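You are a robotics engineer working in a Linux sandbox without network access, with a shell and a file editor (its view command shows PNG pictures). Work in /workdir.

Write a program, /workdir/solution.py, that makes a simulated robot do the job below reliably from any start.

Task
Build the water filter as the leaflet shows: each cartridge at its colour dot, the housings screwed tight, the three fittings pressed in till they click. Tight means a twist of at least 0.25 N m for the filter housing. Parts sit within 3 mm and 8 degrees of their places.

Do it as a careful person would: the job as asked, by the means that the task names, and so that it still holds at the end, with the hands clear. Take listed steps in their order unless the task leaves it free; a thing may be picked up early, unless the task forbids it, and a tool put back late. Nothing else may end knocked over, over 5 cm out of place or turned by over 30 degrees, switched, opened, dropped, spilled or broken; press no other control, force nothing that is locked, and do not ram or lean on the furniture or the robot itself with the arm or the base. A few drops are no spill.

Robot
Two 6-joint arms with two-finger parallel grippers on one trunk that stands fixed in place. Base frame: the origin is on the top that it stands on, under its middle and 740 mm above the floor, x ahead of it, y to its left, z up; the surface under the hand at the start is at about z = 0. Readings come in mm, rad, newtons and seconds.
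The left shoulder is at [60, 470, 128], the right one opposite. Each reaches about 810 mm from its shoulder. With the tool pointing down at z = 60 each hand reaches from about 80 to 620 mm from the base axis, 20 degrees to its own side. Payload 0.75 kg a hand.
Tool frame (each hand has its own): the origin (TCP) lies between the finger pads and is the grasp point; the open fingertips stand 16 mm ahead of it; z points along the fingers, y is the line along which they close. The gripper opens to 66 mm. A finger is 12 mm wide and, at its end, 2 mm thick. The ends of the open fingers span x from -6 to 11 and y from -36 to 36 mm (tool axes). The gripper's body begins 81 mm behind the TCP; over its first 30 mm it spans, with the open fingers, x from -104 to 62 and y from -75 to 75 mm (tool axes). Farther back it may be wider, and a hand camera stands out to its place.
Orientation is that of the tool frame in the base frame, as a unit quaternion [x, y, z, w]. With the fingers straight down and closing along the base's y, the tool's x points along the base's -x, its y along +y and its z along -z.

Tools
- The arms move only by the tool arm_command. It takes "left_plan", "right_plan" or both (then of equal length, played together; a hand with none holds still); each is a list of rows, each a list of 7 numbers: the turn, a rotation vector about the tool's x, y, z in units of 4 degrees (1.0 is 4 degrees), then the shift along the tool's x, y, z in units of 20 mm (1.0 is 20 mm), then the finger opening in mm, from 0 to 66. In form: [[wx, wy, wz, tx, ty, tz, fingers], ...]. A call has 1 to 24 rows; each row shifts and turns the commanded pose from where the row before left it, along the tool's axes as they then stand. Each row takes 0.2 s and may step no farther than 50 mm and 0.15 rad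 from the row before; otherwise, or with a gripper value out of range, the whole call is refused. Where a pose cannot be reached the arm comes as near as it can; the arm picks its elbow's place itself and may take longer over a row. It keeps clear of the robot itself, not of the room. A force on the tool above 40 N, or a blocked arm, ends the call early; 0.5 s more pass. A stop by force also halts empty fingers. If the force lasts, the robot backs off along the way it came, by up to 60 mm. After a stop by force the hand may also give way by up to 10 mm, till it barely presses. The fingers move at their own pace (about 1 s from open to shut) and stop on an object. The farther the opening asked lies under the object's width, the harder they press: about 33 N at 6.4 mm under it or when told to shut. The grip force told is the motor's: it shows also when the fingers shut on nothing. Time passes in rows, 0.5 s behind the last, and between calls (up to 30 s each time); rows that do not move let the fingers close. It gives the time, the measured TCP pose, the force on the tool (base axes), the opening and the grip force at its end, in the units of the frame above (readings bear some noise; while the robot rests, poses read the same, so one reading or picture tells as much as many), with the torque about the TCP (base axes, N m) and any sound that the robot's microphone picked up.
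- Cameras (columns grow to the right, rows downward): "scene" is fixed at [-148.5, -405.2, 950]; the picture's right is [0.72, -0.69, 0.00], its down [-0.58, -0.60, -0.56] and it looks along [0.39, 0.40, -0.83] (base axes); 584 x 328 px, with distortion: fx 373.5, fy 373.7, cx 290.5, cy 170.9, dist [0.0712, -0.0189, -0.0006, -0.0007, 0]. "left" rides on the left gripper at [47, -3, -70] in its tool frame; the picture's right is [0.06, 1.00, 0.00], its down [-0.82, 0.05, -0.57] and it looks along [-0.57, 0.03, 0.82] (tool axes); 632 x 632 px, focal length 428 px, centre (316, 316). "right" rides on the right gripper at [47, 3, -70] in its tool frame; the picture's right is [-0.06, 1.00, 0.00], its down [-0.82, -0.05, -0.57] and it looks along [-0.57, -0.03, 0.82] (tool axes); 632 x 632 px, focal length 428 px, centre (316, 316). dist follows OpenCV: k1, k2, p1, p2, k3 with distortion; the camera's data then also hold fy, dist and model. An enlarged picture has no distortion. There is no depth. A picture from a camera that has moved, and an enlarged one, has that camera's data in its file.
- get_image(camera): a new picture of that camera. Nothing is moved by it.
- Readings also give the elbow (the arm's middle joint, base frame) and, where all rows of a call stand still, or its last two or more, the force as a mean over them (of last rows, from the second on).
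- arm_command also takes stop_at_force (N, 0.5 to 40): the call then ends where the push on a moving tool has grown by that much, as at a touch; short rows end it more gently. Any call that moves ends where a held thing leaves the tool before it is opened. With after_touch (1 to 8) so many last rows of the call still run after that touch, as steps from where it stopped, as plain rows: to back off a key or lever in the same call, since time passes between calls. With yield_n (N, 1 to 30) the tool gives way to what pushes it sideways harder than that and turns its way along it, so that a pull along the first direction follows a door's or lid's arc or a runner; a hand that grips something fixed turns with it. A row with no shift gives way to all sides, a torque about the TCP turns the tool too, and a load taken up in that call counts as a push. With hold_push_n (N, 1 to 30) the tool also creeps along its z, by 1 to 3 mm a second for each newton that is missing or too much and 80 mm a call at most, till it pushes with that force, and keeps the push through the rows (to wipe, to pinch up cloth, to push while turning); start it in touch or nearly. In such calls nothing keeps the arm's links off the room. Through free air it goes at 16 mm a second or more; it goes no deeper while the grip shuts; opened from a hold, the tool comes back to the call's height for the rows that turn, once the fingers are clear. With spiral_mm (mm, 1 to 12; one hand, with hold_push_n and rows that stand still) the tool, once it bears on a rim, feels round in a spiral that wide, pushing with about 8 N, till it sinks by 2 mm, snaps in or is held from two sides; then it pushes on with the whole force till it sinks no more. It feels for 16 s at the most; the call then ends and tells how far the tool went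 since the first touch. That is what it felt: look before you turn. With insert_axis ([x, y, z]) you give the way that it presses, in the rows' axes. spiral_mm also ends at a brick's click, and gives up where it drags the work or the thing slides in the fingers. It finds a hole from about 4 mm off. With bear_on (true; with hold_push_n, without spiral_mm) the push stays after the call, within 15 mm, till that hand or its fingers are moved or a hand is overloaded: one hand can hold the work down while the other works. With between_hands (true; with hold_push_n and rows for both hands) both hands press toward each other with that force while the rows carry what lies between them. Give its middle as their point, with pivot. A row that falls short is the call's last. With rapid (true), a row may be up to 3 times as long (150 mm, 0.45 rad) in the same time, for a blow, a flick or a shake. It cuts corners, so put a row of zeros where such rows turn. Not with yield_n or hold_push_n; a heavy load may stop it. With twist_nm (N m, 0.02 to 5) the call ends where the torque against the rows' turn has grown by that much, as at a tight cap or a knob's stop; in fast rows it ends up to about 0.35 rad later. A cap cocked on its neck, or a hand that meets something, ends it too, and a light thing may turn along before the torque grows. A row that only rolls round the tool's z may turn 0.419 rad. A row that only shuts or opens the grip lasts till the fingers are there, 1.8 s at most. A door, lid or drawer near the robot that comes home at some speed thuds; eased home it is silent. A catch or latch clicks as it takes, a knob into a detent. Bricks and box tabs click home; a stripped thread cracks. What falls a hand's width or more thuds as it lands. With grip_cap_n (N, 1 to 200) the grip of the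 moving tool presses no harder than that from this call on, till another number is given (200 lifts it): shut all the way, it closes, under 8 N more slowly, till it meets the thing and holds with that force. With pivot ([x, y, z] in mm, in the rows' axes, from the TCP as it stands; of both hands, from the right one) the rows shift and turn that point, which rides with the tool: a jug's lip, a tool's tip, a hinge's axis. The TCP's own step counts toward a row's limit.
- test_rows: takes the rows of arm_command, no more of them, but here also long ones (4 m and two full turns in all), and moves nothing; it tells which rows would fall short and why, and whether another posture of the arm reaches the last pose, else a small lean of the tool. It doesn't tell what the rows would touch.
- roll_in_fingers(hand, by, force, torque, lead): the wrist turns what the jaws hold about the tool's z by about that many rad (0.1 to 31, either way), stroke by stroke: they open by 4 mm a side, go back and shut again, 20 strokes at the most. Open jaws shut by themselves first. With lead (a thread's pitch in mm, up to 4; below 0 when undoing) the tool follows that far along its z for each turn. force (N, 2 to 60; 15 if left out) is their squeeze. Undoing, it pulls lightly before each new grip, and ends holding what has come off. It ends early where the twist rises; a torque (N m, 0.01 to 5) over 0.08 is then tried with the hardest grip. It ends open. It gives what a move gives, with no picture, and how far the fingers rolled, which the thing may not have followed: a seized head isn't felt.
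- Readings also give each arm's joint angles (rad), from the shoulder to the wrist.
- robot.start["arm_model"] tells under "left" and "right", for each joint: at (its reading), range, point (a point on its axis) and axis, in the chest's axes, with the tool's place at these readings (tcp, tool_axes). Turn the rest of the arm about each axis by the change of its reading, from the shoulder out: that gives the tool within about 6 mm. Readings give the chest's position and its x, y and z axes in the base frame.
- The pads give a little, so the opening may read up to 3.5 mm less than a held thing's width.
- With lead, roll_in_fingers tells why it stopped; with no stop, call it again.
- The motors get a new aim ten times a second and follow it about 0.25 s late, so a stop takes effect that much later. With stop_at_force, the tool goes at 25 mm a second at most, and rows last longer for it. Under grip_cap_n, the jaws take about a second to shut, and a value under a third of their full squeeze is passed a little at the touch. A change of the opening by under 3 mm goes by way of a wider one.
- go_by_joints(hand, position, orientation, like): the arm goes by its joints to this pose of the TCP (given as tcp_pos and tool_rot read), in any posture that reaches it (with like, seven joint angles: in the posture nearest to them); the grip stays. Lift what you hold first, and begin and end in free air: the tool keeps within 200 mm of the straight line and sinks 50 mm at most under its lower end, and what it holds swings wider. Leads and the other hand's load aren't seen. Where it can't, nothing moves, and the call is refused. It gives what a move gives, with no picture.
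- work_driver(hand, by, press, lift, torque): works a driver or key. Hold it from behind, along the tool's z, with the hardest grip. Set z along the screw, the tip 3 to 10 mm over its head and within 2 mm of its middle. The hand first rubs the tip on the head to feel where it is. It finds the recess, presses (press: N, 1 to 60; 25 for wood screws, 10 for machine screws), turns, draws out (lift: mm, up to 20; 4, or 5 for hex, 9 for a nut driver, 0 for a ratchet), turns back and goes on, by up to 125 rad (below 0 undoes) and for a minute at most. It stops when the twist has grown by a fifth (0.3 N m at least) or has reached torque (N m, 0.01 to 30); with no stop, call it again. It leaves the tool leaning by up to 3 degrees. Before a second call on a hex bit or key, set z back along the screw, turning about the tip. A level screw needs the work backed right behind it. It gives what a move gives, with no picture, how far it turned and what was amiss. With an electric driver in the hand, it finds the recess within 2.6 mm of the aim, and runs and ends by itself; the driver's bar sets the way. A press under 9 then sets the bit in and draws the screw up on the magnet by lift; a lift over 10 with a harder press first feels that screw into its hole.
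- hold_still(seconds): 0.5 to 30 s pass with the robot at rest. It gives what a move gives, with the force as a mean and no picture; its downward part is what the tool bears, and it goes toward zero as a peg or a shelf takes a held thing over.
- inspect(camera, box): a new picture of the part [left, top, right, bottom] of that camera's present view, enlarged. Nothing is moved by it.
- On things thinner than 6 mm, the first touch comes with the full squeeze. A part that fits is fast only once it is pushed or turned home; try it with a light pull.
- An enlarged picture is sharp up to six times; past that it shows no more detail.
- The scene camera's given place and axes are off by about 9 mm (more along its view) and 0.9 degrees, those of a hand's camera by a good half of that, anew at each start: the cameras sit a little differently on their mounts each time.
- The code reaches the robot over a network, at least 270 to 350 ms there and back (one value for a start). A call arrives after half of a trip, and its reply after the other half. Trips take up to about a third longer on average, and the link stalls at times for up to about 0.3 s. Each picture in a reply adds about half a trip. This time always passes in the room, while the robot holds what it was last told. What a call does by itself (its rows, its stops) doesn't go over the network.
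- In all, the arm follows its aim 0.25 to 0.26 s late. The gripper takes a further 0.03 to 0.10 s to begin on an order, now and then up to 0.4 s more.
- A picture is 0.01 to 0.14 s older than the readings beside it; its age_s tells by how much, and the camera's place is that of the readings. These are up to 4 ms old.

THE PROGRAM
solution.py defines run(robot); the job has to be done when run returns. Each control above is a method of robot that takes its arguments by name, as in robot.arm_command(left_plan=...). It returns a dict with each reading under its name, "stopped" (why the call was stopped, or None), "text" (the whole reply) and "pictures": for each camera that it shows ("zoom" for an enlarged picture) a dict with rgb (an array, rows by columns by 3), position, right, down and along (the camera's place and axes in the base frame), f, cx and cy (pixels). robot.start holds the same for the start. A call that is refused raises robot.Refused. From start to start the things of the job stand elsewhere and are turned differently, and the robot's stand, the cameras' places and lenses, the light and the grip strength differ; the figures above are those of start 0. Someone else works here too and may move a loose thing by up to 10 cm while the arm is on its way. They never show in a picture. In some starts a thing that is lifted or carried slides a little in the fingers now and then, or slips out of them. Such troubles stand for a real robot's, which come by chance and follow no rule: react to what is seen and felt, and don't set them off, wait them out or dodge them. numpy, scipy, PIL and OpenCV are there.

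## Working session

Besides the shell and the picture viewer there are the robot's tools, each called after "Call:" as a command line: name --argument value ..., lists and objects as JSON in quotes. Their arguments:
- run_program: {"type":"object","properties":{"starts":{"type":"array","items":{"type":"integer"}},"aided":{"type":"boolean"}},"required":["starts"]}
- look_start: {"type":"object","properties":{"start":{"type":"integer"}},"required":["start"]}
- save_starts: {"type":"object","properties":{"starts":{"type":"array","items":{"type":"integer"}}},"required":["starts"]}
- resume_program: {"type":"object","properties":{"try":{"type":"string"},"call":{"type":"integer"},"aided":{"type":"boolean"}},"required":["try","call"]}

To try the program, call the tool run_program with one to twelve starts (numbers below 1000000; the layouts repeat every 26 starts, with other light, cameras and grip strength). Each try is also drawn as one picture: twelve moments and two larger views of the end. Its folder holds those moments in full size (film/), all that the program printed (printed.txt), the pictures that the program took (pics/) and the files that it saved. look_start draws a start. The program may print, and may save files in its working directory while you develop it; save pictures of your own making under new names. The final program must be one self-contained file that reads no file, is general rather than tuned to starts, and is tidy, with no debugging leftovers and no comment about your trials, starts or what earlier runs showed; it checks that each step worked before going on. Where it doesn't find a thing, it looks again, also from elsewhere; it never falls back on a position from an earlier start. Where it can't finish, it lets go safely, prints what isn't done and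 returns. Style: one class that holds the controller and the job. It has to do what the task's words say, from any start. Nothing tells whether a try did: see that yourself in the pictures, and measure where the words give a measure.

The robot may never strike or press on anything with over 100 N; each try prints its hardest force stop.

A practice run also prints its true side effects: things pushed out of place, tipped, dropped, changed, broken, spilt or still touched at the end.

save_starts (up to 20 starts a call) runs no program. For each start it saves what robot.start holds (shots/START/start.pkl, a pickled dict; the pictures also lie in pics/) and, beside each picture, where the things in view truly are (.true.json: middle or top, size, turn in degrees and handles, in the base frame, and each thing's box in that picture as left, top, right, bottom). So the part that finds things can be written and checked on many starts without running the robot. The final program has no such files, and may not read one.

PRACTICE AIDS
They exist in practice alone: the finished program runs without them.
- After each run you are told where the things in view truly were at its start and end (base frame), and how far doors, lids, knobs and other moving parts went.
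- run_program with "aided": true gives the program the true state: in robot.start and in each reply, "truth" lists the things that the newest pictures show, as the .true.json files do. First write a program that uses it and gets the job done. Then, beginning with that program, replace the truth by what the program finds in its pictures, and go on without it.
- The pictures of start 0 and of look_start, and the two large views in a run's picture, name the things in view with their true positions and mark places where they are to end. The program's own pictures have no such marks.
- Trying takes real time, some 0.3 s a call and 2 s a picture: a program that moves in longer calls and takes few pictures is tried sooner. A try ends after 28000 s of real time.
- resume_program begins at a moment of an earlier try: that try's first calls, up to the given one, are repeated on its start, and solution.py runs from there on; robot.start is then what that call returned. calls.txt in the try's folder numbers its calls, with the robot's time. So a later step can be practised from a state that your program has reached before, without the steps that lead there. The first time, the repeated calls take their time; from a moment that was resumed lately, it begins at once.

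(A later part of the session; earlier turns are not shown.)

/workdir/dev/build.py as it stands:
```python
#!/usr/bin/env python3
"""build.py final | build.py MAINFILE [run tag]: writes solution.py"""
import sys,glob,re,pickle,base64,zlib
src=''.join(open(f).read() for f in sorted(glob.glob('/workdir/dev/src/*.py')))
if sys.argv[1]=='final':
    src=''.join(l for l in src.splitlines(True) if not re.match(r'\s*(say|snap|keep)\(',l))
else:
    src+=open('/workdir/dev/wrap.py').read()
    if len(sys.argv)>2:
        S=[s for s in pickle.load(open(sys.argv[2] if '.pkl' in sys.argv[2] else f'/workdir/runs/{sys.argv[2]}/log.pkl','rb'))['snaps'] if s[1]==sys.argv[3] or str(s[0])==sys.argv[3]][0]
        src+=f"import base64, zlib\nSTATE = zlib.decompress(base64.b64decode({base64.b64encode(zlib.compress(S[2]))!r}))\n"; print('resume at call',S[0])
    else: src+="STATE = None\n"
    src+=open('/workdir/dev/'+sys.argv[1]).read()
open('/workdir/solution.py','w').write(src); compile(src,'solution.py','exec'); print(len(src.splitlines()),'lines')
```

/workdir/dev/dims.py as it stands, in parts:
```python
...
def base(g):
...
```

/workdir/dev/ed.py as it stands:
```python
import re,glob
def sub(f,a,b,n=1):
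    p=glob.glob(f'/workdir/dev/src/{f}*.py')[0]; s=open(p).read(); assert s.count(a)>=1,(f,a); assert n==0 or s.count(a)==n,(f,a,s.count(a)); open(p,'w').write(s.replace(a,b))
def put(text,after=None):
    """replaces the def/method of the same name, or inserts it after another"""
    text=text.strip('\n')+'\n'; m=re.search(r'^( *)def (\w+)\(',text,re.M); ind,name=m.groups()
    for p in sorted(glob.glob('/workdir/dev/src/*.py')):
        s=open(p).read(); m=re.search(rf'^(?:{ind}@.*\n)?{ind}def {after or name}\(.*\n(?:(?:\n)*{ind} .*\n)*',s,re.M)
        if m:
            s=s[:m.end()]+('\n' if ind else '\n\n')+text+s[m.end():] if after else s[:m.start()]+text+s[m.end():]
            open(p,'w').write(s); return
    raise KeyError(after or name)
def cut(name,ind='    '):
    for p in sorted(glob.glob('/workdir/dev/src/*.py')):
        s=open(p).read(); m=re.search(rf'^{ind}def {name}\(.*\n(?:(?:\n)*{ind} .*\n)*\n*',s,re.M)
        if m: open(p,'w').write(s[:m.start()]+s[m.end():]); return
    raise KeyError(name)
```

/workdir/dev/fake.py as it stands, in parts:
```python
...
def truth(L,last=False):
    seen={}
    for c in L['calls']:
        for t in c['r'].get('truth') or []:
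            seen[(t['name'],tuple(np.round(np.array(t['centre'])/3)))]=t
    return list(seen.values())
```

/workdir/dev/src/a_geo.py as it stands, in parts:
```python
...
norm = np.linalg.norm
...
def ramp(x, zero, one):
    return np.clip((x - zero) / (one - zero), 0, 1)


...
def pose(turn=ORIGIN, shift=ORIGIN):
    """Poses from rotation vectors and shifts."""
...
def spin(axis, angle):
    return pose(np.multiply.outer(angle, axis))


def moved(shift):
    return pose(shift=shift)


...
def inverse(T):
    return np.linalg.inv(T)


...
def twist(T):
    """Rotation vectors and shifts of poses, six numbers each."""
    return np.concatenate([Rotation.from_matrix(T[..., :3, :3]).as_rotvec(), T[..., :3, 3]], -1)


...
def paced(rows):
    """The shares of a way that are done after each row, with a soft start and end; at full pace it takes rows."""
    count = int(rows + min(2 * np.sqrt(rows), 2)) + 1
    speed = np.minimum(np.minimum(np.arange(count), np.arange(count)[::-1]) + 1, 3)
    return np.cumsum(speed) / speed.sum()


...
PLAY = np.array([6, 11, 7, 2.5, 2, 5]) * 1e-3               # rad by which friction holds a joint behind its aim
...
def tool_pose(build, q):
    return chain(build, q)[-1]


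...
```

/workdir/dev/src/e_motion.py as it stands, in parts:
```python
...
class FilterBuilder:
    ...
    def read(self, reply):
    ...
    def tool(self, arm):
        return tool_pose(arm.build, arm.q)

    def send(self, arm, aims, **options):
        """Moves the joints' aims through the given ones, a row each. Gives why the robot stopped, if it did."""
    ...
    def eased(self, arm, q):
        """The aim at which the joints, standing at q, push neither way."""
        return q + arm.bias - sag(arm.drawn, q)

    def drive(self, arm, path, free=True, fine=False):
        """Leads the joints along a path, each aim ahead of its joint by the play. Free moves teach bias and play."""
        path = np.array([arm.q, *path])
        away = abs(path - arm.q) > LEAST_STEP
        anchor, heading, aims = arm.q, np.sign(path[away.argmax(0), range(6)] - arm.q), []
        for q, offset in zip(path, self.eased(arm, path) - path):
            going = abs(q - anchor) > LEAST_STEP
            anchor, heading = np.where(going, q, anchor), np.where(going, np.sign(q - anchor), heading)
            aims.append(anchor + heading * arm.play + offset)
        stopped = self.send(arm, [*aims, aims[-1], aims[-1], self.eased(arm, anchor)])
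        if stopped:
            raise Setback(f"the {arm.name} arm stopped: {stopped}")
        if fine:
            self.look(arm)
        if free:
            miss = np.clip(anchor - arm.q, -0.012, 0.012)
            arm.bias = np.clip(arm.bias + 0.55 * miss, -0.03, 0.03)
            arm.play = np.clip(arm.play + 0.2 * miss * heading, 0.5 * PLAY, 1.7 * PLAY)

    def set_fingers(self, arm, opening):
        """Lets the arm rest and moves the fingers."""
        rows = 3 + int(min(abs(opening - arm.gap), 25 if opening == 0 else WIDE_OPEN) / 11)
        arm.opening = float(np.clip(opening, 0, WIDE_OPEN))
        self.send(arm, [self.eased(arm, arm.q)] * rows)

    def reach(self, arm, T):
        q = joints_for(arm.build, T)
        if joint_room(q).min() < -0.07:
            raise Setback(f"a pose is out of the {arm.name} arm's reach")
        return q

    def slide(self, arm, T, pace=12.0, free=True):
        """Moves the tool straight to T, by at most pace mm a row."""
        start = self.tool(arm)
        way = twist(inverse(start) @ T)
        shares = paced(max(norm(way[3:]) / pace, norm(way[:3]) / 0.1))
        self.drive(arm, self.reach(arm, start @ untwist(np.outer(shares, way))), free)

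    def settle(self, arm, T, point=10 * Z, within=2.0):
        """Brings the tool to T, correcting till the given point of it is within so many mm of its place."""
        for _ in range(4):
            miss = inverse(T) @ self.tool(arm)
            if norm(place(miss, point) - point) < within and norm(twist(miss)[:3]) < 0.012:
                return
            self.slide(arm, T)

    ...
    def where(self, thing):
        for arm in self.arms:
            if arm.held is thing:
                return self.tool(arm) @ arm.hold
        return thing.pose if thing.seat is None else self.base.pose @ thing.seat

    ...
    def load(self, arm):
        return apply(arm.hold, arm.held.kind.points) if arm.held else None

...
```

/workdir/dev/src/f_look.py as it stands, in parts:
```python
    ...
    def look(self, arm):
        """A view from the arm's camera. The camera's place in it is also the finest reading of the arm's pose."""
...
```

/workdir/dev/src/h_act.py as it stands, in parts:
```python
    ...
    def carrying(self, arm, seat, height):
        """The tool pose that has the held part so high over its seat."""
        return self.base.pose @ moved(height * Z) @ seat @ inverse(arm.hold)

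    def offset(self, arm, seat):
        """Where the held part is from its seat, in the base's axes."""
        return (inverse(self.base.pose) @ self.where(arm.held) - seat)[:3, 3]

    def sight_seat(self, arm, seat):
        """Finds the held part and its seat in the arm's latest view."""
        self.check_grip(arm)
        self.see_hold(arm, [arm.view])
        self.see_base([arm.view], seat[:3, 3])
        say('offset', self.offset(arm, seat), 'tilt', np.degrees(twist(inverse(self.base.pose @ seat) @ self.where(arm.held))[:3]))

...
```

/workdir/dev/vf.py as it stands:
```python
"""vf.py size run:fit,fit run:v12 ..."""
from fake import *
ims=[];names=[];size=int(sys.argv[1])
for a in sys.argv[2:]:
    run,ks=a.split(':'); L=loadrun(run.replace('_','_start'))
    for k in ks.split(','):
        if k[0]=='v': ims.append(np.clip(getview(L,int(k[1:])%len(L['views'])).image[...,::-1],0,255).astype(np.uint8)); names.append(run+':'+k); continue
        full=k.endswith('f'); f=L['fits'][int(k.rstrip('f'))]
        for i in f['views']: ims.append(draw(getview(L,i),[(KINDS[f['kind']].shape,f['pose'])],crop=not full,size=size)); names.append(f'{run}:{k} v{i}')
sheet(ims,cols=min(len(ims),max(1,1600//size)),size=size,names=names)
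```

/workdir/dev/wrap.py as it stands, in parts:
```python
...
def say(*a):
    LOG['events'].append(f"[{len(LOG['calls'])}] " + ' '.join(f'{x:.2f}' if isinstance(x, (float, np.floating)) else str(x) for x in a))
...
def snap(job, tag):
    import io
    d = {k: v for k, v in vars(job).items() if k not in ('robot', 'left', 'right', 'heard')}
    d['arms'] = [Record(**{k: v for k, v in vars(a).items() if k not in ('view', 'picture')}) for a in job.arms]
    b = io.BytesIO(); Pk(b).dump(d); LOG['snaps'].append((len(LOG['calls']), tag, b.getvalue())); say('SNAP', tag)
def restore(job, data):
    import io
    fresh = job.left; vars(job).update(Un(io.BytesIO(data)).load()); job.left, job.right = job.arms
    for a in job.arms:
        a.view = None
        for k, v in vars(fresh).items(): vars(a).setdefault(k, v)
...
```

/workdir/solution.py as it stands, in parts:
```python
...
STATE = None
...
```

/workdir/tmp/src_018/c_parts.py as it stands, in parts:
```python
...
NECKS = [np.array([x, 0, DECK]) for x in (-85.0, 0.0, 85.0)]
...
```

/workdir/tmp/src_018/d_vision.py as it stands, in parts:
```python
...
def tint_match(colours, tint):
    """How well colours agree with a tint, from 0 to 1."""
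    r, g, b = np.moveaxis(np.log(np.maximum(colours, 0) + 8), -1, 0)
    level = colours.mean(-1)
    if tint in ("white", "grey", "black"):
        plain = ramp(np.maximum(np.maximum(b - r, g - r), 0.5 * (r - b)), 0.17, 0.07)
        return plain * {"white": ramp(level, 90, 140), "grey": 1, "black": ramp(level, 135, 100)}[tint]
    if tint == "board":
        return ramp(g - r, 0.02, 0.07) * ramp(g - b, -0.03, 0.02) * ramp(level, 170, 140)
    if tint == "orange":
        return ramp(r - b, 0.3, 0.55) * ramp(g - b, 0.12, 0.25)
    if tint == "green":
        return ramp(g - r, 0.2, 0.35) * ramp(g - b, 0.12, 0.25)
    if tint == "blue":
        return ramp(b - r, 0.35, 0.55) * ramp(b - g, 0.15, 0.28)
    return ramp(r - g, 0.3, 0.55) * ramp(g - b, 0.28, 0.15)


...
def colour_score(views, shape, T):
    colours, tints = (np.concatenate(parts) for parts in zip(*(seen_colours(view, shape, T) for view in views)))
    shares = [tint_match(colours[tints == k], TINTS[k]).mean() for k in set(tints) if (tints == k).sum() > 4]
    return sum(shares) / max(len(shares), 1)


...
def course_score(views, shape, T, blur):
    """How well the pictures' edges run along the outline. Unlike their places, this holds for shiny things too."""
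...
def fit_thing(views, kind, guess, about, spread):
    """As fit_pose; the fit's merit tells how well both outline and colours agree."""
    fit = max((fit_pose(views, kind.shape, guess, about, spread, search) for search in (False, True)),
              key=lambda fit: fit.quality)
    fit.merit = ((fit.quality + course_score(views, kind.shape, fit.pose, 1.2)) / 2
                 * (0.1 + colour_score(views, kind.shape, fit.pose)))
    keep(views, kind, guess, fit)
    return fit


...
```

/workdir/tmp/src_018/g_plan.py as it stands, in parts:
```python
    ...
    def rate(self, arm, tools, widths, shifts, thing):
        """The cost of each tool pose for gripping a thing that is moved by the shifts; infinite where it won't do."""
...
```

```bash
cd /workdir/runs; sed -n '/before green/,$p' 020_start2/events.txt | tr -s ' ' | grep -v ' base \[' | cut -c1-150 | head -75
```

```text
[229] SNAP before green cartridge
[233] fit#40 green cartridge m0.78 q0.83 n270 [ 0.2 -0.4 0.1] true-[ 1. -0.9 0.6]
[233] grips [285 0] [648, 696] [262 0] 0.20
[233] pick left 34 cost 0.10 0.20 lean 14.79 [ 15. -25.98 45. ]
[236] fit#41 green cartridge m0.88 q0.89 n132 [-0.1 -0.3 -0.3] true-[ 1.1 -0.6 0.9]
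[238] at grip [-0.15 -0.05 0.24 -0.91 -0.19 -0.98]
[239] gap 31.90 of 34
[244] SNAP hover green cartridge
[245] fit#42 green cartridge m0.25 q0.85 n131 [ 4.6 -6. 0.4] true-[ 2.2 -1.6 0.5]
[245] fit#43 green cartridge m0.24 q0.84 n131 [ 4.6 -6. 0.4] true-[ 2.3 -1.6 0.5]
[245] fit#44 green cartridge m0.24 q0.84 n131 [ 4.6 -6. 0.4] true-[ 2.3 -1.6 0.5]
[245] fit#45 base m0.66 q0.74 n100 [0.1 0.2 0.7] true-[ 1.7 -1.9 -0.7]
[245] offset [ 1.45 -5.07 40.34] tilt [ 0.14 -0.38 0.19]
[249] lowered to 31 [ 1.88 -0.31 30.58] [ 1. -0.1 -0.5]
[249] fit#46 green cartridge m0.26 q0.84 n131 [ 4.6 -6.1 0.4] true-[ 2. -1.1 0.3]
[249] fit#47 green cartridge m0.26 q0.84 n131 [ 4.6 -6. 0.4] true-[ 2. -1.1 0.3]
[249] fit#48 green cartridge m0.26 q0.84 n131 [ 4.6 -6. 0.4] true-[ 2. -1.1 0.3]
[249] fit#49 base m0.75 q0.77 n110 [ 0.1 -0.3 0.5] true-[ 1.6 -1.6 -0.5]
[249] offset [ 1.54 -0.41 30.78] tilt [ 0.31 -0.17 0.09]
[251] lowered to 27 [-0.28 0.59 25.96] [ 1.6 -2.8 -0.2]
[253] lowered to 17 [ 2.13 -0.93 19.42] [ 1.2 -2.6 0.2]
[253] fit#50 green cartridge m0.24 q0.83 n129 [ 4.6 -6.6 0.5] true-[ 2.2 -1. 0.5]
[253] fit#51 green cartridge m0.24 q0.83 n129 [ 4.6 -6.6 0.5] true-[ 2.2 -1. 0.5]
[253] fit#52 green cartridge m0.24 q0.83 n129 [ 4.6 -6.6 0.5] true-[ 2.2 -1. 0.5]
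[253] fit#53 base m0.72 q0.80 n119 [-0.3 -0.1 0.4] true-[ 1.9 -1.5 -0.4]
[253] offset [ 2.2 -0.65 19.53] tilt [ 0.41 -0.32 0.13]
[253] SNAP in green cartridge
[255] lowered to -3 [ 6.95 0.73 16.22] [-0.2 2. 9.9]
[258] TRUTH [('orange filter cartridge', [267.0, 129.0, 78.0]), ('black filter cartridge', [303.0, 52.0, 78.0]), ('green filter cartridge', [229.0, -8
[258] SNAP before housing
[263] fit#54 housing m0.78 q0.69 n528 [-0.6 0.2 0.3] true-[ 2.8 -1.3 1.1]
[263] grips [ 35 317] [768, 456] [35 85] 3.29
[263] pick left 34 cost 1.64 3.29 lean 59.95 [ 0. 0. 45.]
[268] fit#55 housing m0.84 q0.75 n269 [-0.3 0.3 0.8] true-[ 3.1 -1.6 0.3]
[272] at grip [ 0.21 -0.22 -0.26 -1.4 -0.93 -0.33]
[273] gap 33.00 of 34
[277] SNAP hover housing
[278] fit#56 housing m0.65 q0.54 n182 [-0.2 -0.1 0. ] true-[ 0.9 -2.1 -0.1]
[278] hold [-0.09 -0.07 -0.14 0.17 -0. 0.2 ]
[278] fit#57 base m0.50 q0.74 n140 [-0. -0.5 -0.1] true-[ 1.9 -1. 0.1]
[278] offset [ -0.33 3.1 119.18] tilt [-0.3 0.92 0.78]
[285] lowered to 23 [ 0.44 -0.12 22.34] [ 1.1 -0.3 -0.9]
[285] fit#58 housing m0.70 q0.63 n176 [-0.1 0. -1.6] true-[ 1.3 -2. 0.3]
[285] hold [-0.05 -0.19 -0.02 -1.29 0.06 0.94]
[285] fit#59 base m0.51 q0.63 n153 [ 0.9 0.3 -0.3] true-[ 1.1 -1.4 0.3]
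[285] offset [ 0.11 -0.54 20.85] tilt [-0.01 -0.01 -0.31]
[287] lowered to 19 [-1.36 0.24 17.91] [-0.6 0.8 -1.5]
[289] lowered to 9 [ 0.06 -0.31 13.78] [-0.2 1.7 2.2]
[289] fit#60 housing m0.65 q0.62 n176 [0.1 0.3 0. ] true-[ 0.9 -1.8 0.4]
[289] hold [-0.02 -0.37 -0.04 0.08 -0.01 -0.01]
[289] fit#61 base m0.49 q0.64 n144 [-0.1 0.2 -0.4] true-[ 1.1 -1.6 0.4]
[289] offset [-0.29 0.09 13.86] tilt [0.03 0.03 0.33]
[291] lowered to 9 [ 0.83 -0.9 13.95] [-2. 1.6 1.9]
[291] fit#62 housing m0.64 q0.62 n175 [ 0.2 0.5 -0. ] true-[ 1. -1.6 0.3]
[291] hold [ 0.02 -0.61 0.05 0.09 0.01 0.04]
[291] fit#63 base m0.50 q0.62 n148 [-0. -0.2 -0.2] true-[ 1.2 -1.4 0.2]
[291] offset [-0.04 0.16 13.77] tilt [ 0.08 -0.11 0.55]
[295] lowered to 23 [-0.67 -0.45 22.96] [-2.4 0.4 -1.6]
[295] fit#64 housing m0.65 q0.64 n177 [-0.2 -0.4 0.1] true-[ 0.8 -1.6 0. ]
[295] hold [-0.03 0.48 -0.1 -0.03 -0.05 -0.08]
[295] fit#65 base m0.48 q0.61 n150 [ 0.4 0.4 -0.3] true-[ 1.8 -1.9 0.3]
[295] offset [ 0.13 -2.12 23.14] tilt [-0.5 -0.34 0.23]
[297] lowered to 19 [ 0.38 0.6 17.61] [ 0. -0.6 -1.7]
[299] lowered to 9 [ 0.72 -0.33 14.09] [0.1 3.6 3.7]
[299] fit#66 housing m0.67 q0.63 n176 [ 0.3 0.4 -0.1] true-[ 0.7 -1.2 0.2]
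[299] hold [ 0.08 -0.58 0.18 0.06 0.04 0.09]
[299] fit#67 base m0.52 q0.64 n145 [ 0.3 -0. -0.2] true-[ 1.4 -1.9 0.2]
[299] offset [ 0.05 0.3 13.91] tilt [ 0.14 -0.12 0.46]
[301] lowered to 9 [ 0.58 -0.87 13.75] [-1.1 4.2 4.6]
[301] fit#68 housing m0.68 q0.65 n176 [ 0.3 0.4 -0. ] true-[ 1. -2.1 0.4]
[301] hold [ 0.09 -0.49 0.14 0.06 -0.01 0.02]
[301] fit#69 base m0.51 q0.61 n142 [-0.3 -0. -0.4] true-[ 1.7 -1.9 0.4]
[301] offset [ 0.26 0.31 13.85] tilt [ 0.16 -0.19 0.3 ]
[305] lowered to 23 [-1.36 -0.47 20.83] [-1.3 0.3 -1.8]
[305] fit#70 housing m0.69 q0.60 n177 [-0.2 -0.4 0.1] true-[ 1. -1.3 0.3]
```

View /workdir/runs/020_start25/film.png

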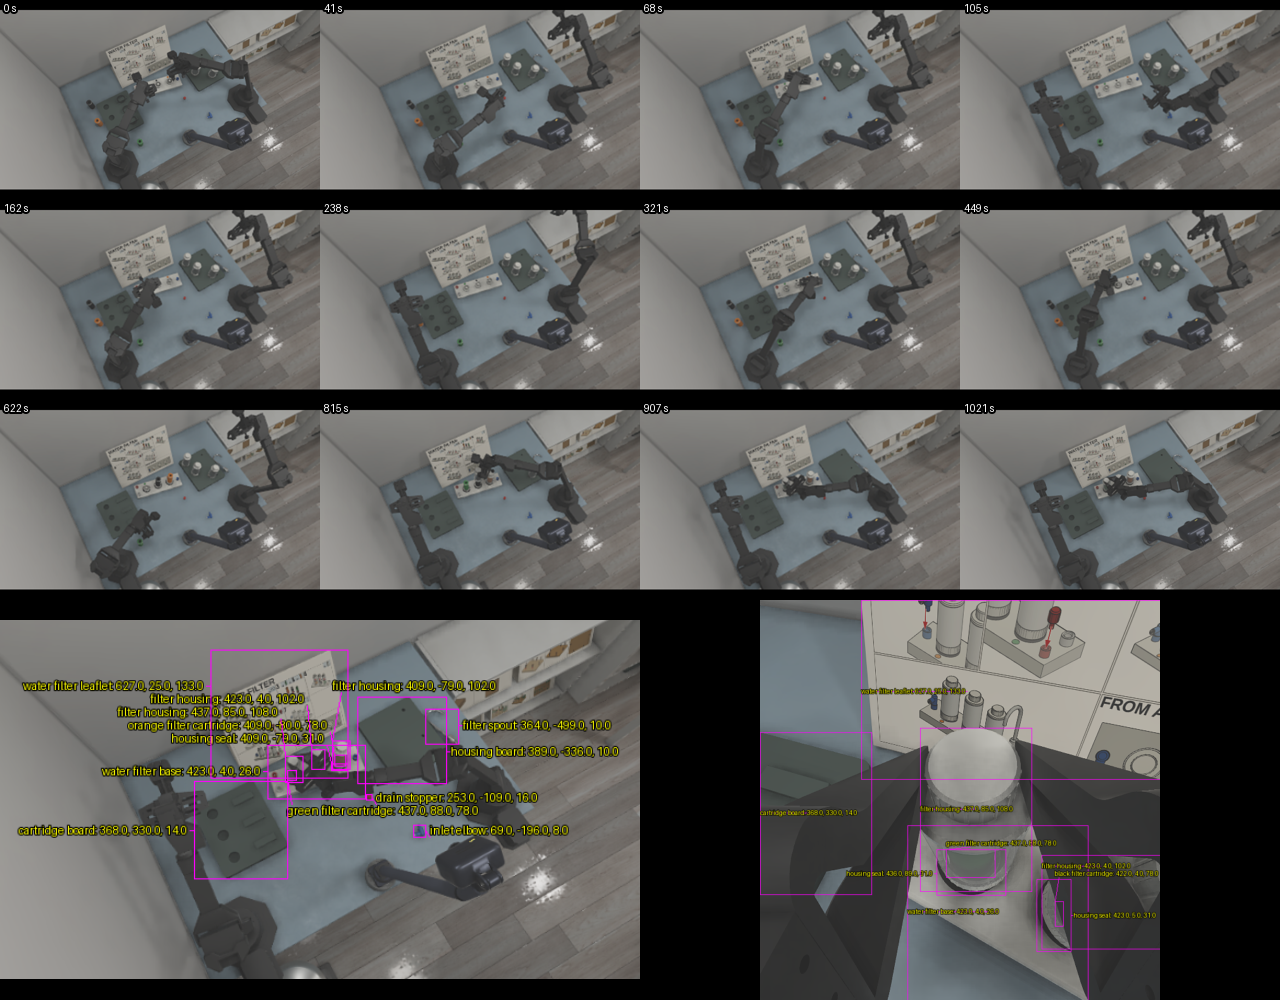

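```bash
cd /workdir/runs; for s in 8 25; do grep -B4 SETBACK 020_start$s/events.txt | tr -s ' ' | cut -c1-130 | head -14; done; grep -h -E 'SNAP in |pick' 020_start25/events.txt | tr -s ' '| cut -c1-70 | paste - -; grep -c 'lowered to 9 ' 020*/events.txt; grep -h robot: 020*/events.txt | cut -d' ' -f2- | cut -c1-100| sort | uniq -c | sort -rn | head -5
```

```text
[93] discover seal [(0.45, array([ 324., -222., 2.]))]
[97] fit#1 seal m0.43 q0.21 n34 [-1.1 0.3 0. ] true-[-39.8 498.3 28.8]
[97] discover seal []
[97] grips [0 0] [192, 144] [0 0] inf
[97] SETBACK there is no way to grip the seal
--
[319] fit#55 housing m0.95 q0.92 n102 [-0.3 -0.5 -0.1] true-[6.4 0.3 0.1]
[319] hold [ 0.46 -0.39 0.26 -0.3 0.07 -0.08]
[319] fit#56 base m0.00 q0.05 n1 [ 0.1 -0.3 0. ] true-[ 5.7 0.7 -0. ]
[319] fit#57 base m0.00 q0.05 n1 [ 0.1 -0.3 0. ] true-[ 5.7 0.7 -0. ]
[319] SETBACK the base is not where it was
--
[380] hold [ 0.03 -0.4 0.01 0.05 -0.01 -0.05]
[380] fit#89 base m0.92 q0.72 n104 [-0.3 0.2 0.5] true-[ 6.1 0.3 -0.5]
[380] fit#96 housing m0.50 q0.67 n180 [-0.2 -0.7 0. ] true-[-2.9 -1.1 -0.1]
[380] hold [-0.27 -0.48 -0.49 0.11 0.03 -0.02]
[380] fit#97 base m0.30 q0.75 n15 [-0.4 0.1 0. ] true-[-2.3 -1.7 -0. ]
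[380] fit#98 base m0.28 q0.75 n15 [-0.4 0.1 0. ] true-[-2.3 -1.7 -0. ]
[380] SETBACK the base is not where it was
--
[395] fit#103 housing m0.51 q0.68 n180 [-0.4 0.2 0. ] true-[-2.5 -1.3 -0.2]
[395] hold [ 0.16 -0.27 0.29 0.05 0. -0.04]
[395] fit#104 base m0.25 q0.70 n14 [-0.1 0. 0. ] true-[-2.9 -1.5 -0. ]
[395] fit#105 base m0.25 q0.70 n14 [-0.1 0. 0. ] true-[-2.9 -1.5 -0. ]
[395] SETBACK the base is not where it was
--
[416] fit#114 housing m0.47 q0.72 n184 [ 0.4 0.2 -0. ] true-[-2.3 -1.6 0. ]
[416] hold [ 0.02 0.46 0.05 -0.1 0. 0.04]
[89] pick left 55 cost 2.85 3.65 lean 30.00 [ 0. 0. 45.]	[110] SNAP in seal
[119] pick left 55 cost 0.19 0.29 lean 14.92 [ 0. 0. 45.]	[138] SNAP in seal
[147] pick left 55 cost 0.00 0.00 lean 0.03 [ 0. 0. 45.]	[165] SNAP in seal
[174] pick left 34 cost 0.41 0.84 lean 29.88 [ 0. 0. 45.]	[196] SNAP in orange cartridge
[205] pick left 34 cost 0.10 0.20 lean 14.87 [ 0. 0. 45.]	[225] SNAP in black cartridge
[235] pick left 34 cost 0.40 0.81 lean 29.64 [ 0. 0. 45.]	[256] SNAP in green cartridge
[267] pick right 34 cost 0.10 0.20 lean 14.77 [ 0. 0. 45.]	[300] SNAP in housing
[309] pick right 54 cost 1.40 2.81 lean 29.64 [ 0. 0. 45.]	[336] SNAP in housing
[345] pick right 34 cost 1.64 4.88 lean 59.85 [ 0. 0. 45.]	
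020_start2/events.txt:13
020_start25/events.txt:16
020_start8/events.txt:13
```

```bash
cd /workdir/dev; python vf.py 400 020_2:42f 020_8:55f,1f 020_25:97f
```

```text
(no output)
```

View /workdir/tmp/a.png

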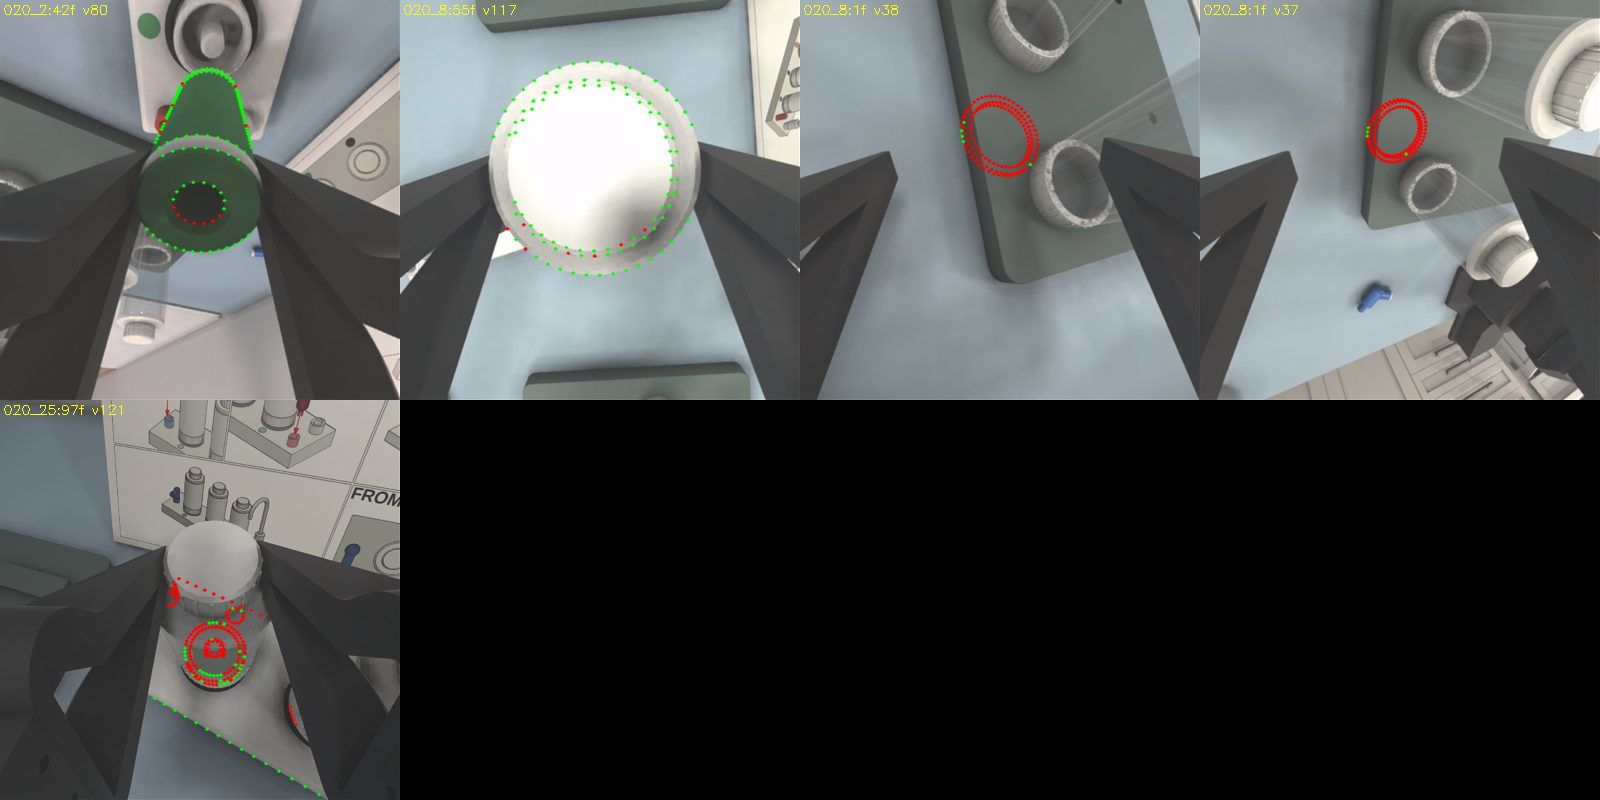

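```bash
cd /workdir/dev; grep -h -B1 'lowered to 9 ' ../runs/020_start{8,25}/events.txt | grep lowered | tr -s ' ' | awk '$1>"[270]" && length($1)==5' | cut -d']' -f2 | cut -c12- | paste -s | cut -c1-900
python - <<'E'
from ed import *
sub('d_','ramp(g - r, 0.2, 0.35) * ramp(g - b, 0.12, 0.25)','ramp(g - r, 0.13, 0.24) * ramp(g - b, 0.12, 0.22)')
sub('d_','''    fit.merit = ((fit.quality + course_score(views, kind.shape, fit.pose, 1.2)) / 2
                 * (0.1 + colour_score(views, kind.shape, fit.pose)))''','''    fit.match = (fit.quality + course_score(views, kind.shape, fit.pose, 1.2)) / 2
    fit.merit = fit.match * (0.1 + colour_score(views, kind.shape, fit.pose))''')
sub('d_',"the fit's merit tells how well both outline and colours agree.","the fit's match tells how well the outline agrees, and its merit counts in the colours too.")
sub('e_','def drive(self, arm, path, free=True, fine=False):','def drive(self, arm, path, free=True, fine=False, **options):')
sub('e_','''self.eased(arm, anchor)])
        if stopped:''','''self.eased(arm, anchor)], **options)
        if stopped and not options:''')
sub('e_','''0.5 * PLAY, 1.7 * PLAY)
''','''0.5 * PLAY, 1.7 * PLAY)
        return stopped
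''')
E
cat > m5.py <<'E'
def main(job):
    restore(job,STATE); job.read(job.robot.start); arm=[a for a in job.arms if a.held][0]; thing=arm.held
    T=inverse(job.base.pose)@job.where(thing); neck=min(NECKS,key=lambda n:norm(n-T[:3,3])); seat=moved(neck)@spin(Z,np.arctan2(T[1,0],T[0,0]))
    angles=np.arange(-24,25)*np.pi/12
    c=job.rate(arm,job.base.pose@moved(8*Z)@seat@spin(Z,angles)@inverse(arm.hold),np.full(49,arm.width),[],thing)
    lo=hi=24
    while lo>0 and c[lo-1]<np.inf: lo-=1
    while hi<48 and c[hi+1]<np.inf: hi+=1
    say('range',angles[lo],angles[hi]); a=0
    def tr(): return [(t['centre'],t.get('turn_deg',t.get('turn'))) for t in job.robot.truth if t['name'] in('filter housing','water filter base') and abs(t['centre'][1])<150]
    for stroke in range(12):
        while a>angles[lo]+.01:
            b=max(a-1.0,angles[lo]); h=job.offset(arm,seat)[2]
            st=job.drive(arm,job.reach(arm,job.carrying(arm,seat@spin(Z,a+(b-a)*paced((a-b)/0.08)),h-2)),free=False,fine=True,twist_nm=0.4)
            say('turn',b,job.offset(arm,seat),arm.force,arm.torque,st,tr()); a=b
            if st: snap(job,'tight'); say(job.robot.truth[0]); return
        job.sight_seat(arm,seat); h=job.offset(arm,seat)[2]
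        job.set_fingers(arm,50); b=angles[hi]
        job.drive(arm,job.reach(arm,job.carrying(arm,seat@spin(Z,a+(b-a)*paced((b-a)/0.14)),h+4))); a=b
        job.slide(arm,job.carrying(arm,seat@spin(Z,a),h)); job.set_fingers(arm,0); say('gap',arm.gap); snap(job,'stroke')
E
python build.py m5.py 020_start25 300
```

```text
 19 [-0.99 0. 22.23	 9 [-0.05 -0.1 13.91	 9 [-0.31 -0.38 13.6 	 19 [ 1.14 0.71 16.63	 9 [-0.9 -1.21 14.46	 9 [-0.38 -0.6 13.74	 19 [ 0.5 -1.01 17.94	 9 [-0.8 0.87 14.35	 9 [-0.49 -0.23 14.07	 19 [ 0.31 0.72 15.46	 9 [-0.37 -1.75 13.89	 9 [-0.12 -0.38 13.98	 19 [-0.08 0.92 17.87	 9 [-1.3 -0.12 13.78	 9 [-0.08 -0.49 13.55	 19 [ 1. -0.07 18.66	 9 [ 3.91 -6.34 14.92	 9 [ 5.23 -5.53 15.06	 19 [-0.44 -0.81 18.76	 9 [-1.11 0.46 13.28	 9 [ 0.57 -0.06 12.76	 19 [-0.91 -0.35 19.1 	 9 [ 1.53 -2.1 13.96	 9 [ 0.68 -2.85 14.31	 19 [ 0.67 -0.69 18.71	 9 [-0.16 -1.46 14.19	 9 [ 0.58 -1.78 14.39	 19 [ 0.82 -1.34 20.81	 9 [ 1.09 -0.19 14.12	 19 [-0.15 -0.12 19.29	 9 [-0.31 -1.32 14.2 	 19 [-0.75 0.73 14.24	 9 [-0.09 -0.31 14.24	 9 [ 0.61 -1.55 14.34
resume at call 300
1588 lines
```

Call:
resume_program --try "020_start25" --call 300 --aided true

```text
start 25: the program ran to its end; ended at 992 s after 96 calls; force stops 0; side effects: filter housing2 is still touched; picture: runs/021_start25/film.png
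truly, at the start (base frame, mm): water filter base middle [424.0, 6.0, 26.0], turned 80.0 degrees; housing seal middle [283.0, 277.0, 31.0], turned -90.0 degrees; orange filter cartridge middle [366.0, 473.0, 50.0], turned 106.0 degrees; housing seal middle [368.0, 277.0, 31.0], turned -90.0 degrees; black filter cartridge middle [503.0, 470.0, 50.0], turned 3.0 degrees; housing seal middle [453.0, 277.0, 31.0], turned -90.0 degrees; green filter cartridge middle [122.0, 301.0, 50.0], turned 153.0 degrees; filter housing middle [313.0, -372.0, 80.0], turned 26.0 degrees; filter housing middle [387.0, -276.0, 80.0], turned -88.0 degrees; filter housing middle [480.0, -254.0, 80.0], turned 70.0 degrees; inlet elbow middle [69.0, -196.0, 8.0], turned -104.0 degrees; filter spout middle [364.0, -499.0, 10.0], turned -175.0 degrees; drain stopper middle [253.0, -109.0, 16.0], turned -152.0 degrees; cartridge board middle [368.0, 330.0, 14.0], turned -90.0 degrees; water filter leaflet middle [627.0, 25.0, 133.0], turned -90.0 degrees; housing board middle [389.0, -336.0, 10.0], turned -88.0 degrees
truly, at the end (base frame, mm): water filter base middle [424.0, 5.0, 26.0], turned 79.0 degrees; housing seal middle [409.0, -79.0, 31.0], turned 108.0 degrees; orange filter cartridge middle [408.0, -79.0, 78.0], turned -80.0 degrees; housing seal middle [424.0, 5.0, 31.0], turned -117.0 degrees; black filter cartridge middle [423.0, 5.0, 78.0], turned 164.0 degrees; housing seal middle [439.0, 89.0, 31.0], turned -145.0 degrees; green filter cartridge middle [440.0, 88.0, 78.0], turned -24.0 degrees; filter housing middle [313.0, -372.0, 80.0], turned 26.0 degrees; filter housing middle [387.0, -276.0, 80.0], turned -88.0 degrees; filter housing middle [408.0, -79.0, 95.0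], turned 138.0 degrees; inlet elbow middle [69.0, -196.0, 8.0], turned -104.0 degrees; filter spout middle [364.0, -499.0, 10.0], turned -175.0 degrees; drain stopper middle [253.0, -109.0, 16.0], turned -152.0 degrees; water filter leaflet middle [627.0, 25.0, 133.0], turned -90.0 degrees; housing board middle [389.0, -336.0, 10.0], turned -88.0 degrees; cartridge board middle [368.0, 330.0, 14.0], turned -90.0 degrees
calls 96 pics 24 real 307 cpu 7
```

```bash
cd /workdir/runs; d=$(ls -d 0*|tail -1); echo $d; grep -vE 'fit#| base \[| hold ' $d/events.txt | tr -s ' ' | sed 's/\.0\b//g' | cut -c1-260
```

```text
021_start25
[0] range -1.05 0.26
[2] turn -1.00 [ 0.58 0.68 12.61] [-1.2 0.3 -2.4] [-0.06 -0.19 0. ] None [([425, 6, 26], None), ([410, -78, 102], None)]
[4] turn -1.05 [ 0.61 0.73 12.31] [2.8 4.8 4.4] [-0.27 0.41 -0.02] None [([425, 6, 26], None), ([410, -78, 102], None)]
[4] offset [-0.57 0.64 11.92] tilt [ 0.04 0.09 -59.55]
[8] gap 32.80
[8] SNAP stroke
[10] turn -0.74 [-0.76 -1.25 15.18] [ 0.9 -0.5 0.2] [ 0.3 -0.05 0.03] None [([425, 6, 26], None), ([410, -78, 101], None)]
[12] turn -1.05 [-1.71 0.83 15.23] [-1. -5.2 -2.8] [ 0.19 -0.12 0.11] None [([424, 6, 26], None), ([408, -78, 101], None)]
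[12] offset [-0.38 0.4 11.48] tilt [ 0.11 0.24 -59.36]
[16] gap 32.90
[16] SNAP stroke
[18] turn -0.74 [-0.76 0.28 11.63] [-0.8 0.6 4. ] [-0.06 0.21 -0.01] None [([424, 6, 26], None), ([408, -78, 100], None)]
[20] turn -1.05 [ 0.08 0.01 11.52] [ 1.4 0.1 -0.8] [-0.02 0.06 0.13] None [([424, 6, 26], None), ([408, -78, 100], None)]
[20] offset [-0.71 0.23 10.8 ] tilt [ 0.27 0.24 -59.22]
[24] gap 32.60
[24] SNAP stroke
[26] turn -0.74 [-1.21 -0.05 9.8 ] [-0.2 0. 1.5] [-0.02 -0.13 -0.01] None [([424, 6, 26], None), ([408, -78, 100], None)]
[28] turn -1.05 [-1.29 -0.57 9.68] [-0.5 -2.1 -0.2] [-0.1 -0.12 0.05] None [([424, 6, 26], None), ([408, -78, 100], None)]
[28] offset [-0.68 0.53 10.31] tilt [ 0.18 0.07 -59.62]
[32] gap 33.10
[32] SNAP stroke
[34] turn -0.74 [-0.99 -1.64 9.93] [-0.8 -0.3 0. ] [-0.14 0.08 -0.01] None [([424, 6, 26], None), ([408, -78, 99], None)]
[36] turn -1.05 [-1.58 -0.84 9.59] [-1.5 -2.1 -0.3] [ 0.1 -0.15 0.09] None [([424, 6, 26], None), ([408, -78, 99], None)]
[36] offset [3.67 0.61 9.57] tilt [ -1.75 1.17 -59.97]
[40] gap 32.10
[40] SNAP stroke
[42] turn -0.74 [-1.04 -3.02 10.21] [1.3 1.5 0.1] [-0.12 0. 0.06] None [([424, 6, 26], None), ([408, -78, 99], None)]
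[44] turn -1.05 [-2.84 -2.8 9.89] [-1.6 -3.6 -1. ] [ 0.21 -0.17 -0.03] None [([424, 6, 26], None), ([408, -78, 98], None)]
[44] offset [-0.64 0.4 8.97] tilt [ 0.24 0.15 -60.54]
[48] gap 32.50
[48] SNAP stroke
[50] turn -0.74 [-0.48 0.14 9.46] [-3.1 -3.8 -0.5] [ 0.33 -0.22 0.03] None [([424, 6, 26], None), ([408, -78, 98], None)]
[52] turn -1.05 [-1.05 -0.86 9.39] [-0.2 -0.5 1.9] [ 0.06 -0.14 0.02] None [([424, 6, 26], None), ([409, -78, 98], None)]
[52] offset [-0.63 0.4 8.47] tilt [ 0.06 -0.18 -60.07]
[56] gap 31.00
[56] SNAP stroke
[58] turn -0.74 [-1.48 -0.55 8.02] [ 0.4 -0.8 1.7] [-0.03 0.02 0.06] None [([423, 5, 26], None), ([407, -78, 97], None)]
[60] turn -1.05 [-2.27 -0.91 7.98] [-0.9 -2.4 0.1] [ 0.04 -0.12 0.09] None [([423, 5, 26], None), ([407, -78, 97], None)]
[60] offset [-0.22 0.59 7.92] tilt [ 0.05 0.18 -59.41]
[64] gap 31.20
[64] SNAP stroke
[66] turn -0.74 [-0.78 0.02 7.43] [ 0.5 -1.2 1.2] [-0.12 -0.03 0.02] None [([423, 5, 26], None), ([407, -78, 97], None)]
[68] turn -1.05 [-1.36 0.19 7.27] [-1.7 -4.8 -2.5] [ 0. -0.09 0.07] None [([423, 5, 26], None), ([407, -78, 97], None)]
[68] offset [0.09 0.5 7.36] tilt [ -0.1 0.33 -60.4 ]
[72] gap 31.60
[72] SNAP stroke
[74] turn -0.74 [-0.54 0.22 4.24] [-1.3 -2.1 -0.6] [ 0.33 -0.13 0.1 ] None [([424, 5, 26], None), ([409, -78, 96], None)]
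[76] turn -1.05 [ 0.23 -0.29 4.04] [-0.3 1.8 2. ] [ 0.13 -0.05 0. ] None [([424, 5, 26], None), ([409, -79, 96], None)]
[76] offset [-0.83 1.14 6.77] tilt [ 0.15 -0.31 -60.5 ]
[80] gap 30.30
[80] SNAP stroke
[82] turn -0.74 [-0.72 -2.32 7.64] [ 0.4 -0.6 0. ] [ 0.1 -0.02 0.07] None [([424, 5, 26], None), ([409, -79, 95], None)]
[84] turn -1.05 [-1.75 -2.14 7.52] [-1.9 -3.9 -0.4] [ 0.02 -0.14 0.06] None [([424, 5, 26], None), ([409, -79, 95], None)]
[84] offset [-1.7 -1.88 7.49] tilt [ 0.16 0.27 -60.1 ]
[88] gap 31.30
[88] SNAP stroke
[90] turn -0.74 [-0.77 0.94 5.17] [0.6 2.3 1.6] [-0.05 0.07 -0.03] None [([424, 5, 26], None), ([408, -79, 95], None)]
[92] turn -1.05 [-1.04 0.26 5.03] [ 0.7 1. -0.3] [-0.17 0.11 0. ] None [([424, 5, 26], None), ([408, -79, 95], None)]
[92] offset [-0.01 0.54 5.53] tilt [ -0.06 0.26 -59.67]
[96] gap 30.60
[96] SNAP stroke
[96] SNAP end
```

```bash
cd /workdir/dev; cat > m5.py <<'E'
def main(job):
    restore(job,STATE); job.read(job.robot.start); arm=[a for a in job.arms if a.held][0]; thing=arm.held
    T=inverse(job.base.pose)@job.where(thing); neck=min(NECKS,key=lambda n:norm(n-T[:3,3])); seat=moved(neck)@spin(Z,np.arctan2(T[1,0],T[0,0]))
    def tr(): return [(t['centre'][2],[v for k,v in t.items() if 'turn' in k or 'yaw' in k]) for t in job.robot.truth if t['name'] in('filter housing','water filter base') and abs(t['centre'][1])<150]
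    for stroke in range(7):
        h=job.offset(arm,seat)[2]
        for a in (0,-0.43,-0.86):
            q=job.reach(arm,job.carrying(arm,seat@spin(Z,a-0.43*np.linspace(0,1,9)),h-1)); aims=job.eased(arm,q)+np.sign(q[-1]-q[0])*arm.play
            st=job.send(arm,[*aims,aims[-1],aims[-1],aims[-1]]); tq=arm.torque; job.look(arm)
            say('turn',a,'lag',twist(inverse(job.tool(arm))@tool_pose(arm.build,q[-1]))[2],job.offset(arm,seat),arm.force,tq,st,tr(),arm.gap)
        job.set_fingers(arm,50)
        job.drive(arm,job.reach(arm,job.carrying(arm,seat@spin(Z,-1.3+1.3*paced(10)),9)))
        job.settle(arm,job.carrying(arm,seat,4),within=1); job.set_fingers(arm,0); say('gap',arm.gap); snap(job,'stroke')
E
python build.py m5.py 021_start25 96
```

```text
resume at call 96
1581 lines
```

Call:
resume_program --try "021_start25" --call 396 --aided true

```text
start 25: the program ran to its end; ended at 1173 s after 87 calls; force stops 0; side effects: none; picture: runs/022_start25/film.png
truly, at the start (base frame, mm): water filter base middle [424.0, 6.0, 26.0], turned 80.0 degrees; housing seal middle [283.0, 277.0, 31.0], turned -90.0 degrees; orange filter cartridge middle [366.0, 473.0, 50.0], turned 106.0 degrees; housing seal middle [368.0, 277.0, 31.0], turned -90.0 degrees; black filter cartridge middle [503.0, 470.0, 50.0], turned 3.0 degrees; housing seal middle [453.0, 277.0, 31.0], turned -90.0 degrees; green filter cartridge middle [122.0, 301.0, 50.0], turned 153.0 degrees; filter housing middle [313.0, -372.0, 80.0], turned 26.0 degrees; filter housing middle [387.0, -276.0, 80.0], turned -88.0 degrees; filter housing middle [480.0, -254.0, 80.0], turned 70.0 degrees; inlet elbow middle [69.0, -196.0, 8.0], turned -104.0 degrees; filter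 spout middle [364.0, -499.0, 10.0], turned -175.0 degrees; drain stopper middle [253.0, -109.0, 16.0], turned -152.0 degrees; cartridge board middle [368.0, 330.0, 14.0], turned -90.0 degrees; water filter leaflet middle [627.0, 25.0, 133.0], turned -90.0 degrees; housing board middle [389.0, -336.0, 10.0], turned -88.0 degrees
truly, at the end (base frame, mm): water filter base middle [416.0, -6.0, 26.0], turned 75.0 degrees; orange filter cartridge middle [393.0, -88.0, 78.0], turned -85.0 degrees; housing seal middle [416.0, -6.0, 31.0], turned -122.0 degrees; black filter cartridge middle [416.0, -6.0, 78.0], turned 159.0 degrees; housing seal middle [438.0, 75.0, 31.0], turned -150.0 degrees; green filter cartridge middle [438.0, 75.0, 78.0], turned -28.0 degrees; filter housing middle [313.0, -372.0, 80.0], turned 26.0 degrees; filter housing middle [387.0, -276.0, 80.0], turned -88.0 degrees; filter housing middle [393.0, -88.0, 93.0], turned -70.0 degrees; inlet elbow middle [69.0, -196.0, 8.0], turned -104.0 degrees; filter spout middle [364.0, -499.0, 10.0], turned -175.0 degrees; drain stopper middle [253.0, -109.0, 16.0], turned -152.0 degrees; water filter leaflet middle [627.0, 25.0, 133.0], turned -90.0 degrees; housing board middle [389.0, -336.0, 10.0], turned -88.0 degrees; cartridge board middle [368.0, 330.0, 14.0], turned -90.0 degrees
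calls 87 pics 21 real 254 cpu 1
```

```bash
cd /workdir/runs; tail -2 021*/calls.txt | cut -c1-100; d=$(ls -d 0*|tail -1); echo $d; grep -vE 'fit#| base \[| hold ' 022*/events.txt | tr -s ' ' | sed 's/\.0\b//g' | cut -c1-260
```

```text
395 990.0 s arm_command
396 991.8 s arm_command
022_start25
[2] turn 0 lag -0.00 [ 0.41 -1.62 5.88] [-2.4 -4. 0.3] [0.16 0.05 0.07] None [(26, [79]), (94, [113])] 30.20
[4] turn -0.43 lag -0.00 [-0.52 -1.7 5.62] [-2.3 -2.6 0. ] [-0.03 0.04 0.06] None [(26, [79]), (94, [89])] 30.20
[6] turn -0.86 lag -0.01 [-2.18 -1.4 5.45] [-3.9 -7.2 -0.6] [ 0.33 -0.28 0.09] None [(26, [79]), (94, [64])] 30.20
[12] gap 30.20
[12] SNAP stroke
[14] turn 0 lag -0.00 [ 0.52 -0.76 3.17] [-2.5 -5.2 0.9] [ 0.34 -0.01 0.11] None [(26, [79]), (94, [39])] 30.00
[16] turn -0.43 lag -0.00 [-0.43 -1.46 2.68] [-1.1 -4.3 0.2] [ 0.14 -0.01 0.11] None [(26, [79]), (94, [15])] 30.00
[18] turn -0.86 lag -0.00 [-1. -0.02 2.86] [-1.7 -4.1 0.8] [ 0. -0.09 0.1 ] None [(26, [79]), (94, [-10])] 30.00
[25] gap 30.00
[25] SNAP stroke
[27] turn 0 lag -0.00 [0.42 0.61 1.95] [-3.7 -6.1 -0.2] [0.26 0.04 0.1 ] None [(26, [79]), (93, [-35])] 30.00
[29] turn -0.43 lag -0.01 [-0.88 -1.96 1.76] [-2.9 -5.4 -0.1] [ 0.26 -0.04 0.2 ] None [(26, [80]), (93, [-60])] 29.90
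[31] turn -0.86 lag 0.01 [-2.36 -0.34 1.67] [-4. -9. 0.] [0.02 0.02 0.23] None [(26, [78]), (93, [-67])] 27.30
[38] gap 27.60
[38] SNAP stroke
[39] robot: stopped in row 6 (right hand): the held thing left the tool; the commanded pose is now the measured one
[40] turn 0 lag 0.26 [11.62 -2.33 9.93] [2.8 3. 2.9] [-0.07 -0.02 -0.01] stopped in row 6 (right hand): the held thing left the tool; the commanded pose is now the measured one [(26, [77]), (93, [-67])] 0.00
[42] turn -0.43 lag -0.01 [-0.24 -3. 18.98] [-2. -4.5 -0.3] [0.05 0.02 0.03] None [(26, [77]), (93, [-67])] 0.00
[44] turn -0.86 lag -0.00 [ 1.19 -1.19 19.58] [-2.3 -4.6 -2. ] [-0.04 -0.04 0.08] None [(26, [77]), (93, [-67])] 0.00
[51] gap 28.50
[51] SNAP stroke
[52] robot: stopped in row 9 (right hand): the held thing left the tool; the commanded pose is now the measured one
[53] turn 0 lag 0.12 [ 7.17 -4.65 4.3 ] [3. 3.9 2.1] [-0.05 0.07 -0.06] stopped in row 9 (right hand): the held thing left the tool; the commanded pose is now the measured one [(26, [76]), (93, [-68])] 0.00
[55] turn -0.43 lag -0.01 [ 0.1 -6.56 7.46] [-0.1 -2.3 -0.3] [ 0.05 -0.02 0.01] None [(26, [76]), (93, [-68])] 0.00
[57] turn -0.86 lag -0.02 [-1.17 -8.6 7.13] [ 1.4 -4.2 -0.9] [ 0.03 -0.03 0.08] None [(26, [76]), (93, [-68])] 0.00
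[62] gap 0.00
[62] SNAP stroke
[64] turn 0 lag -0.00 [-1.14 -3.41 6.3 ] [-0.4 -3.1 0.7] [ 0.06 -0.01 0.1 ] None [(26, [76]), (93, [-69])] 0.00
[66] turn -0.43 lag -0.01 [-2.82 -5.61 6.22] [-1.8 -3.6 -0.6] [0.03 0.06 0.04] None [(26, [76]), (93, [-69])] 0.00
[68] turn -0.86 lag -0.01 [-2.61 -6.13 8.13] [-0.7 -3.9 0. ] [ 0.07 -0.03 0.08] None [(26, [76]), (93, [-69])] 0.00
[75] gap 0.10
[75] SNAP stroke
[77] turn 0 lag 0.01 [ 2.47 -1.8 5.77] [ 0.8 -1. -0.3] [ 0.08 -0.04 0.03] None [(26, [76]), (93, [-69])] 0.10
[79] turn -0.43 lag -0.01 [-0.99 -4.68 6.83] [ 0.9 -1.1 0.1] [ 0.05 -0.01 0.07] None [(26, [76]), (93, [-69])] 0.10
[81] turn -0.86 lag -0.01 [-2.16 -7.52 6.91] [-0.4 -3. 0.7] [ 0.05 -0.01 0.08] None [(26, [76]), (93, [-69])] 0.10
[87] gap 0.30
[87] SNAP stroke
[87] SNAP end
```

```bash
cd /workdir/dev; python vf.py 400 021_25:v0 022_25:v0,v7,v8; python - <<'E'
import pickle
L=pickle.load(open('/workdir/runs/022_start25/log.pkl','rb'))
print([c['r'].get('right_finger_force') for c in L['calls'][:32]])
E
```

```text
[25.0, None, 24.9, None, 25.0, None, 0.0, 0.2, 0.1, 0.2, 0.0, 25.1, 24.8, None, 24.8, None, 24.7, None, 0.1, 0.0, 0.1, 0.0, 0.0, 0.1, 24.5, 25.1, None, 24.8, None, 24.9, None, 0.0]
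```

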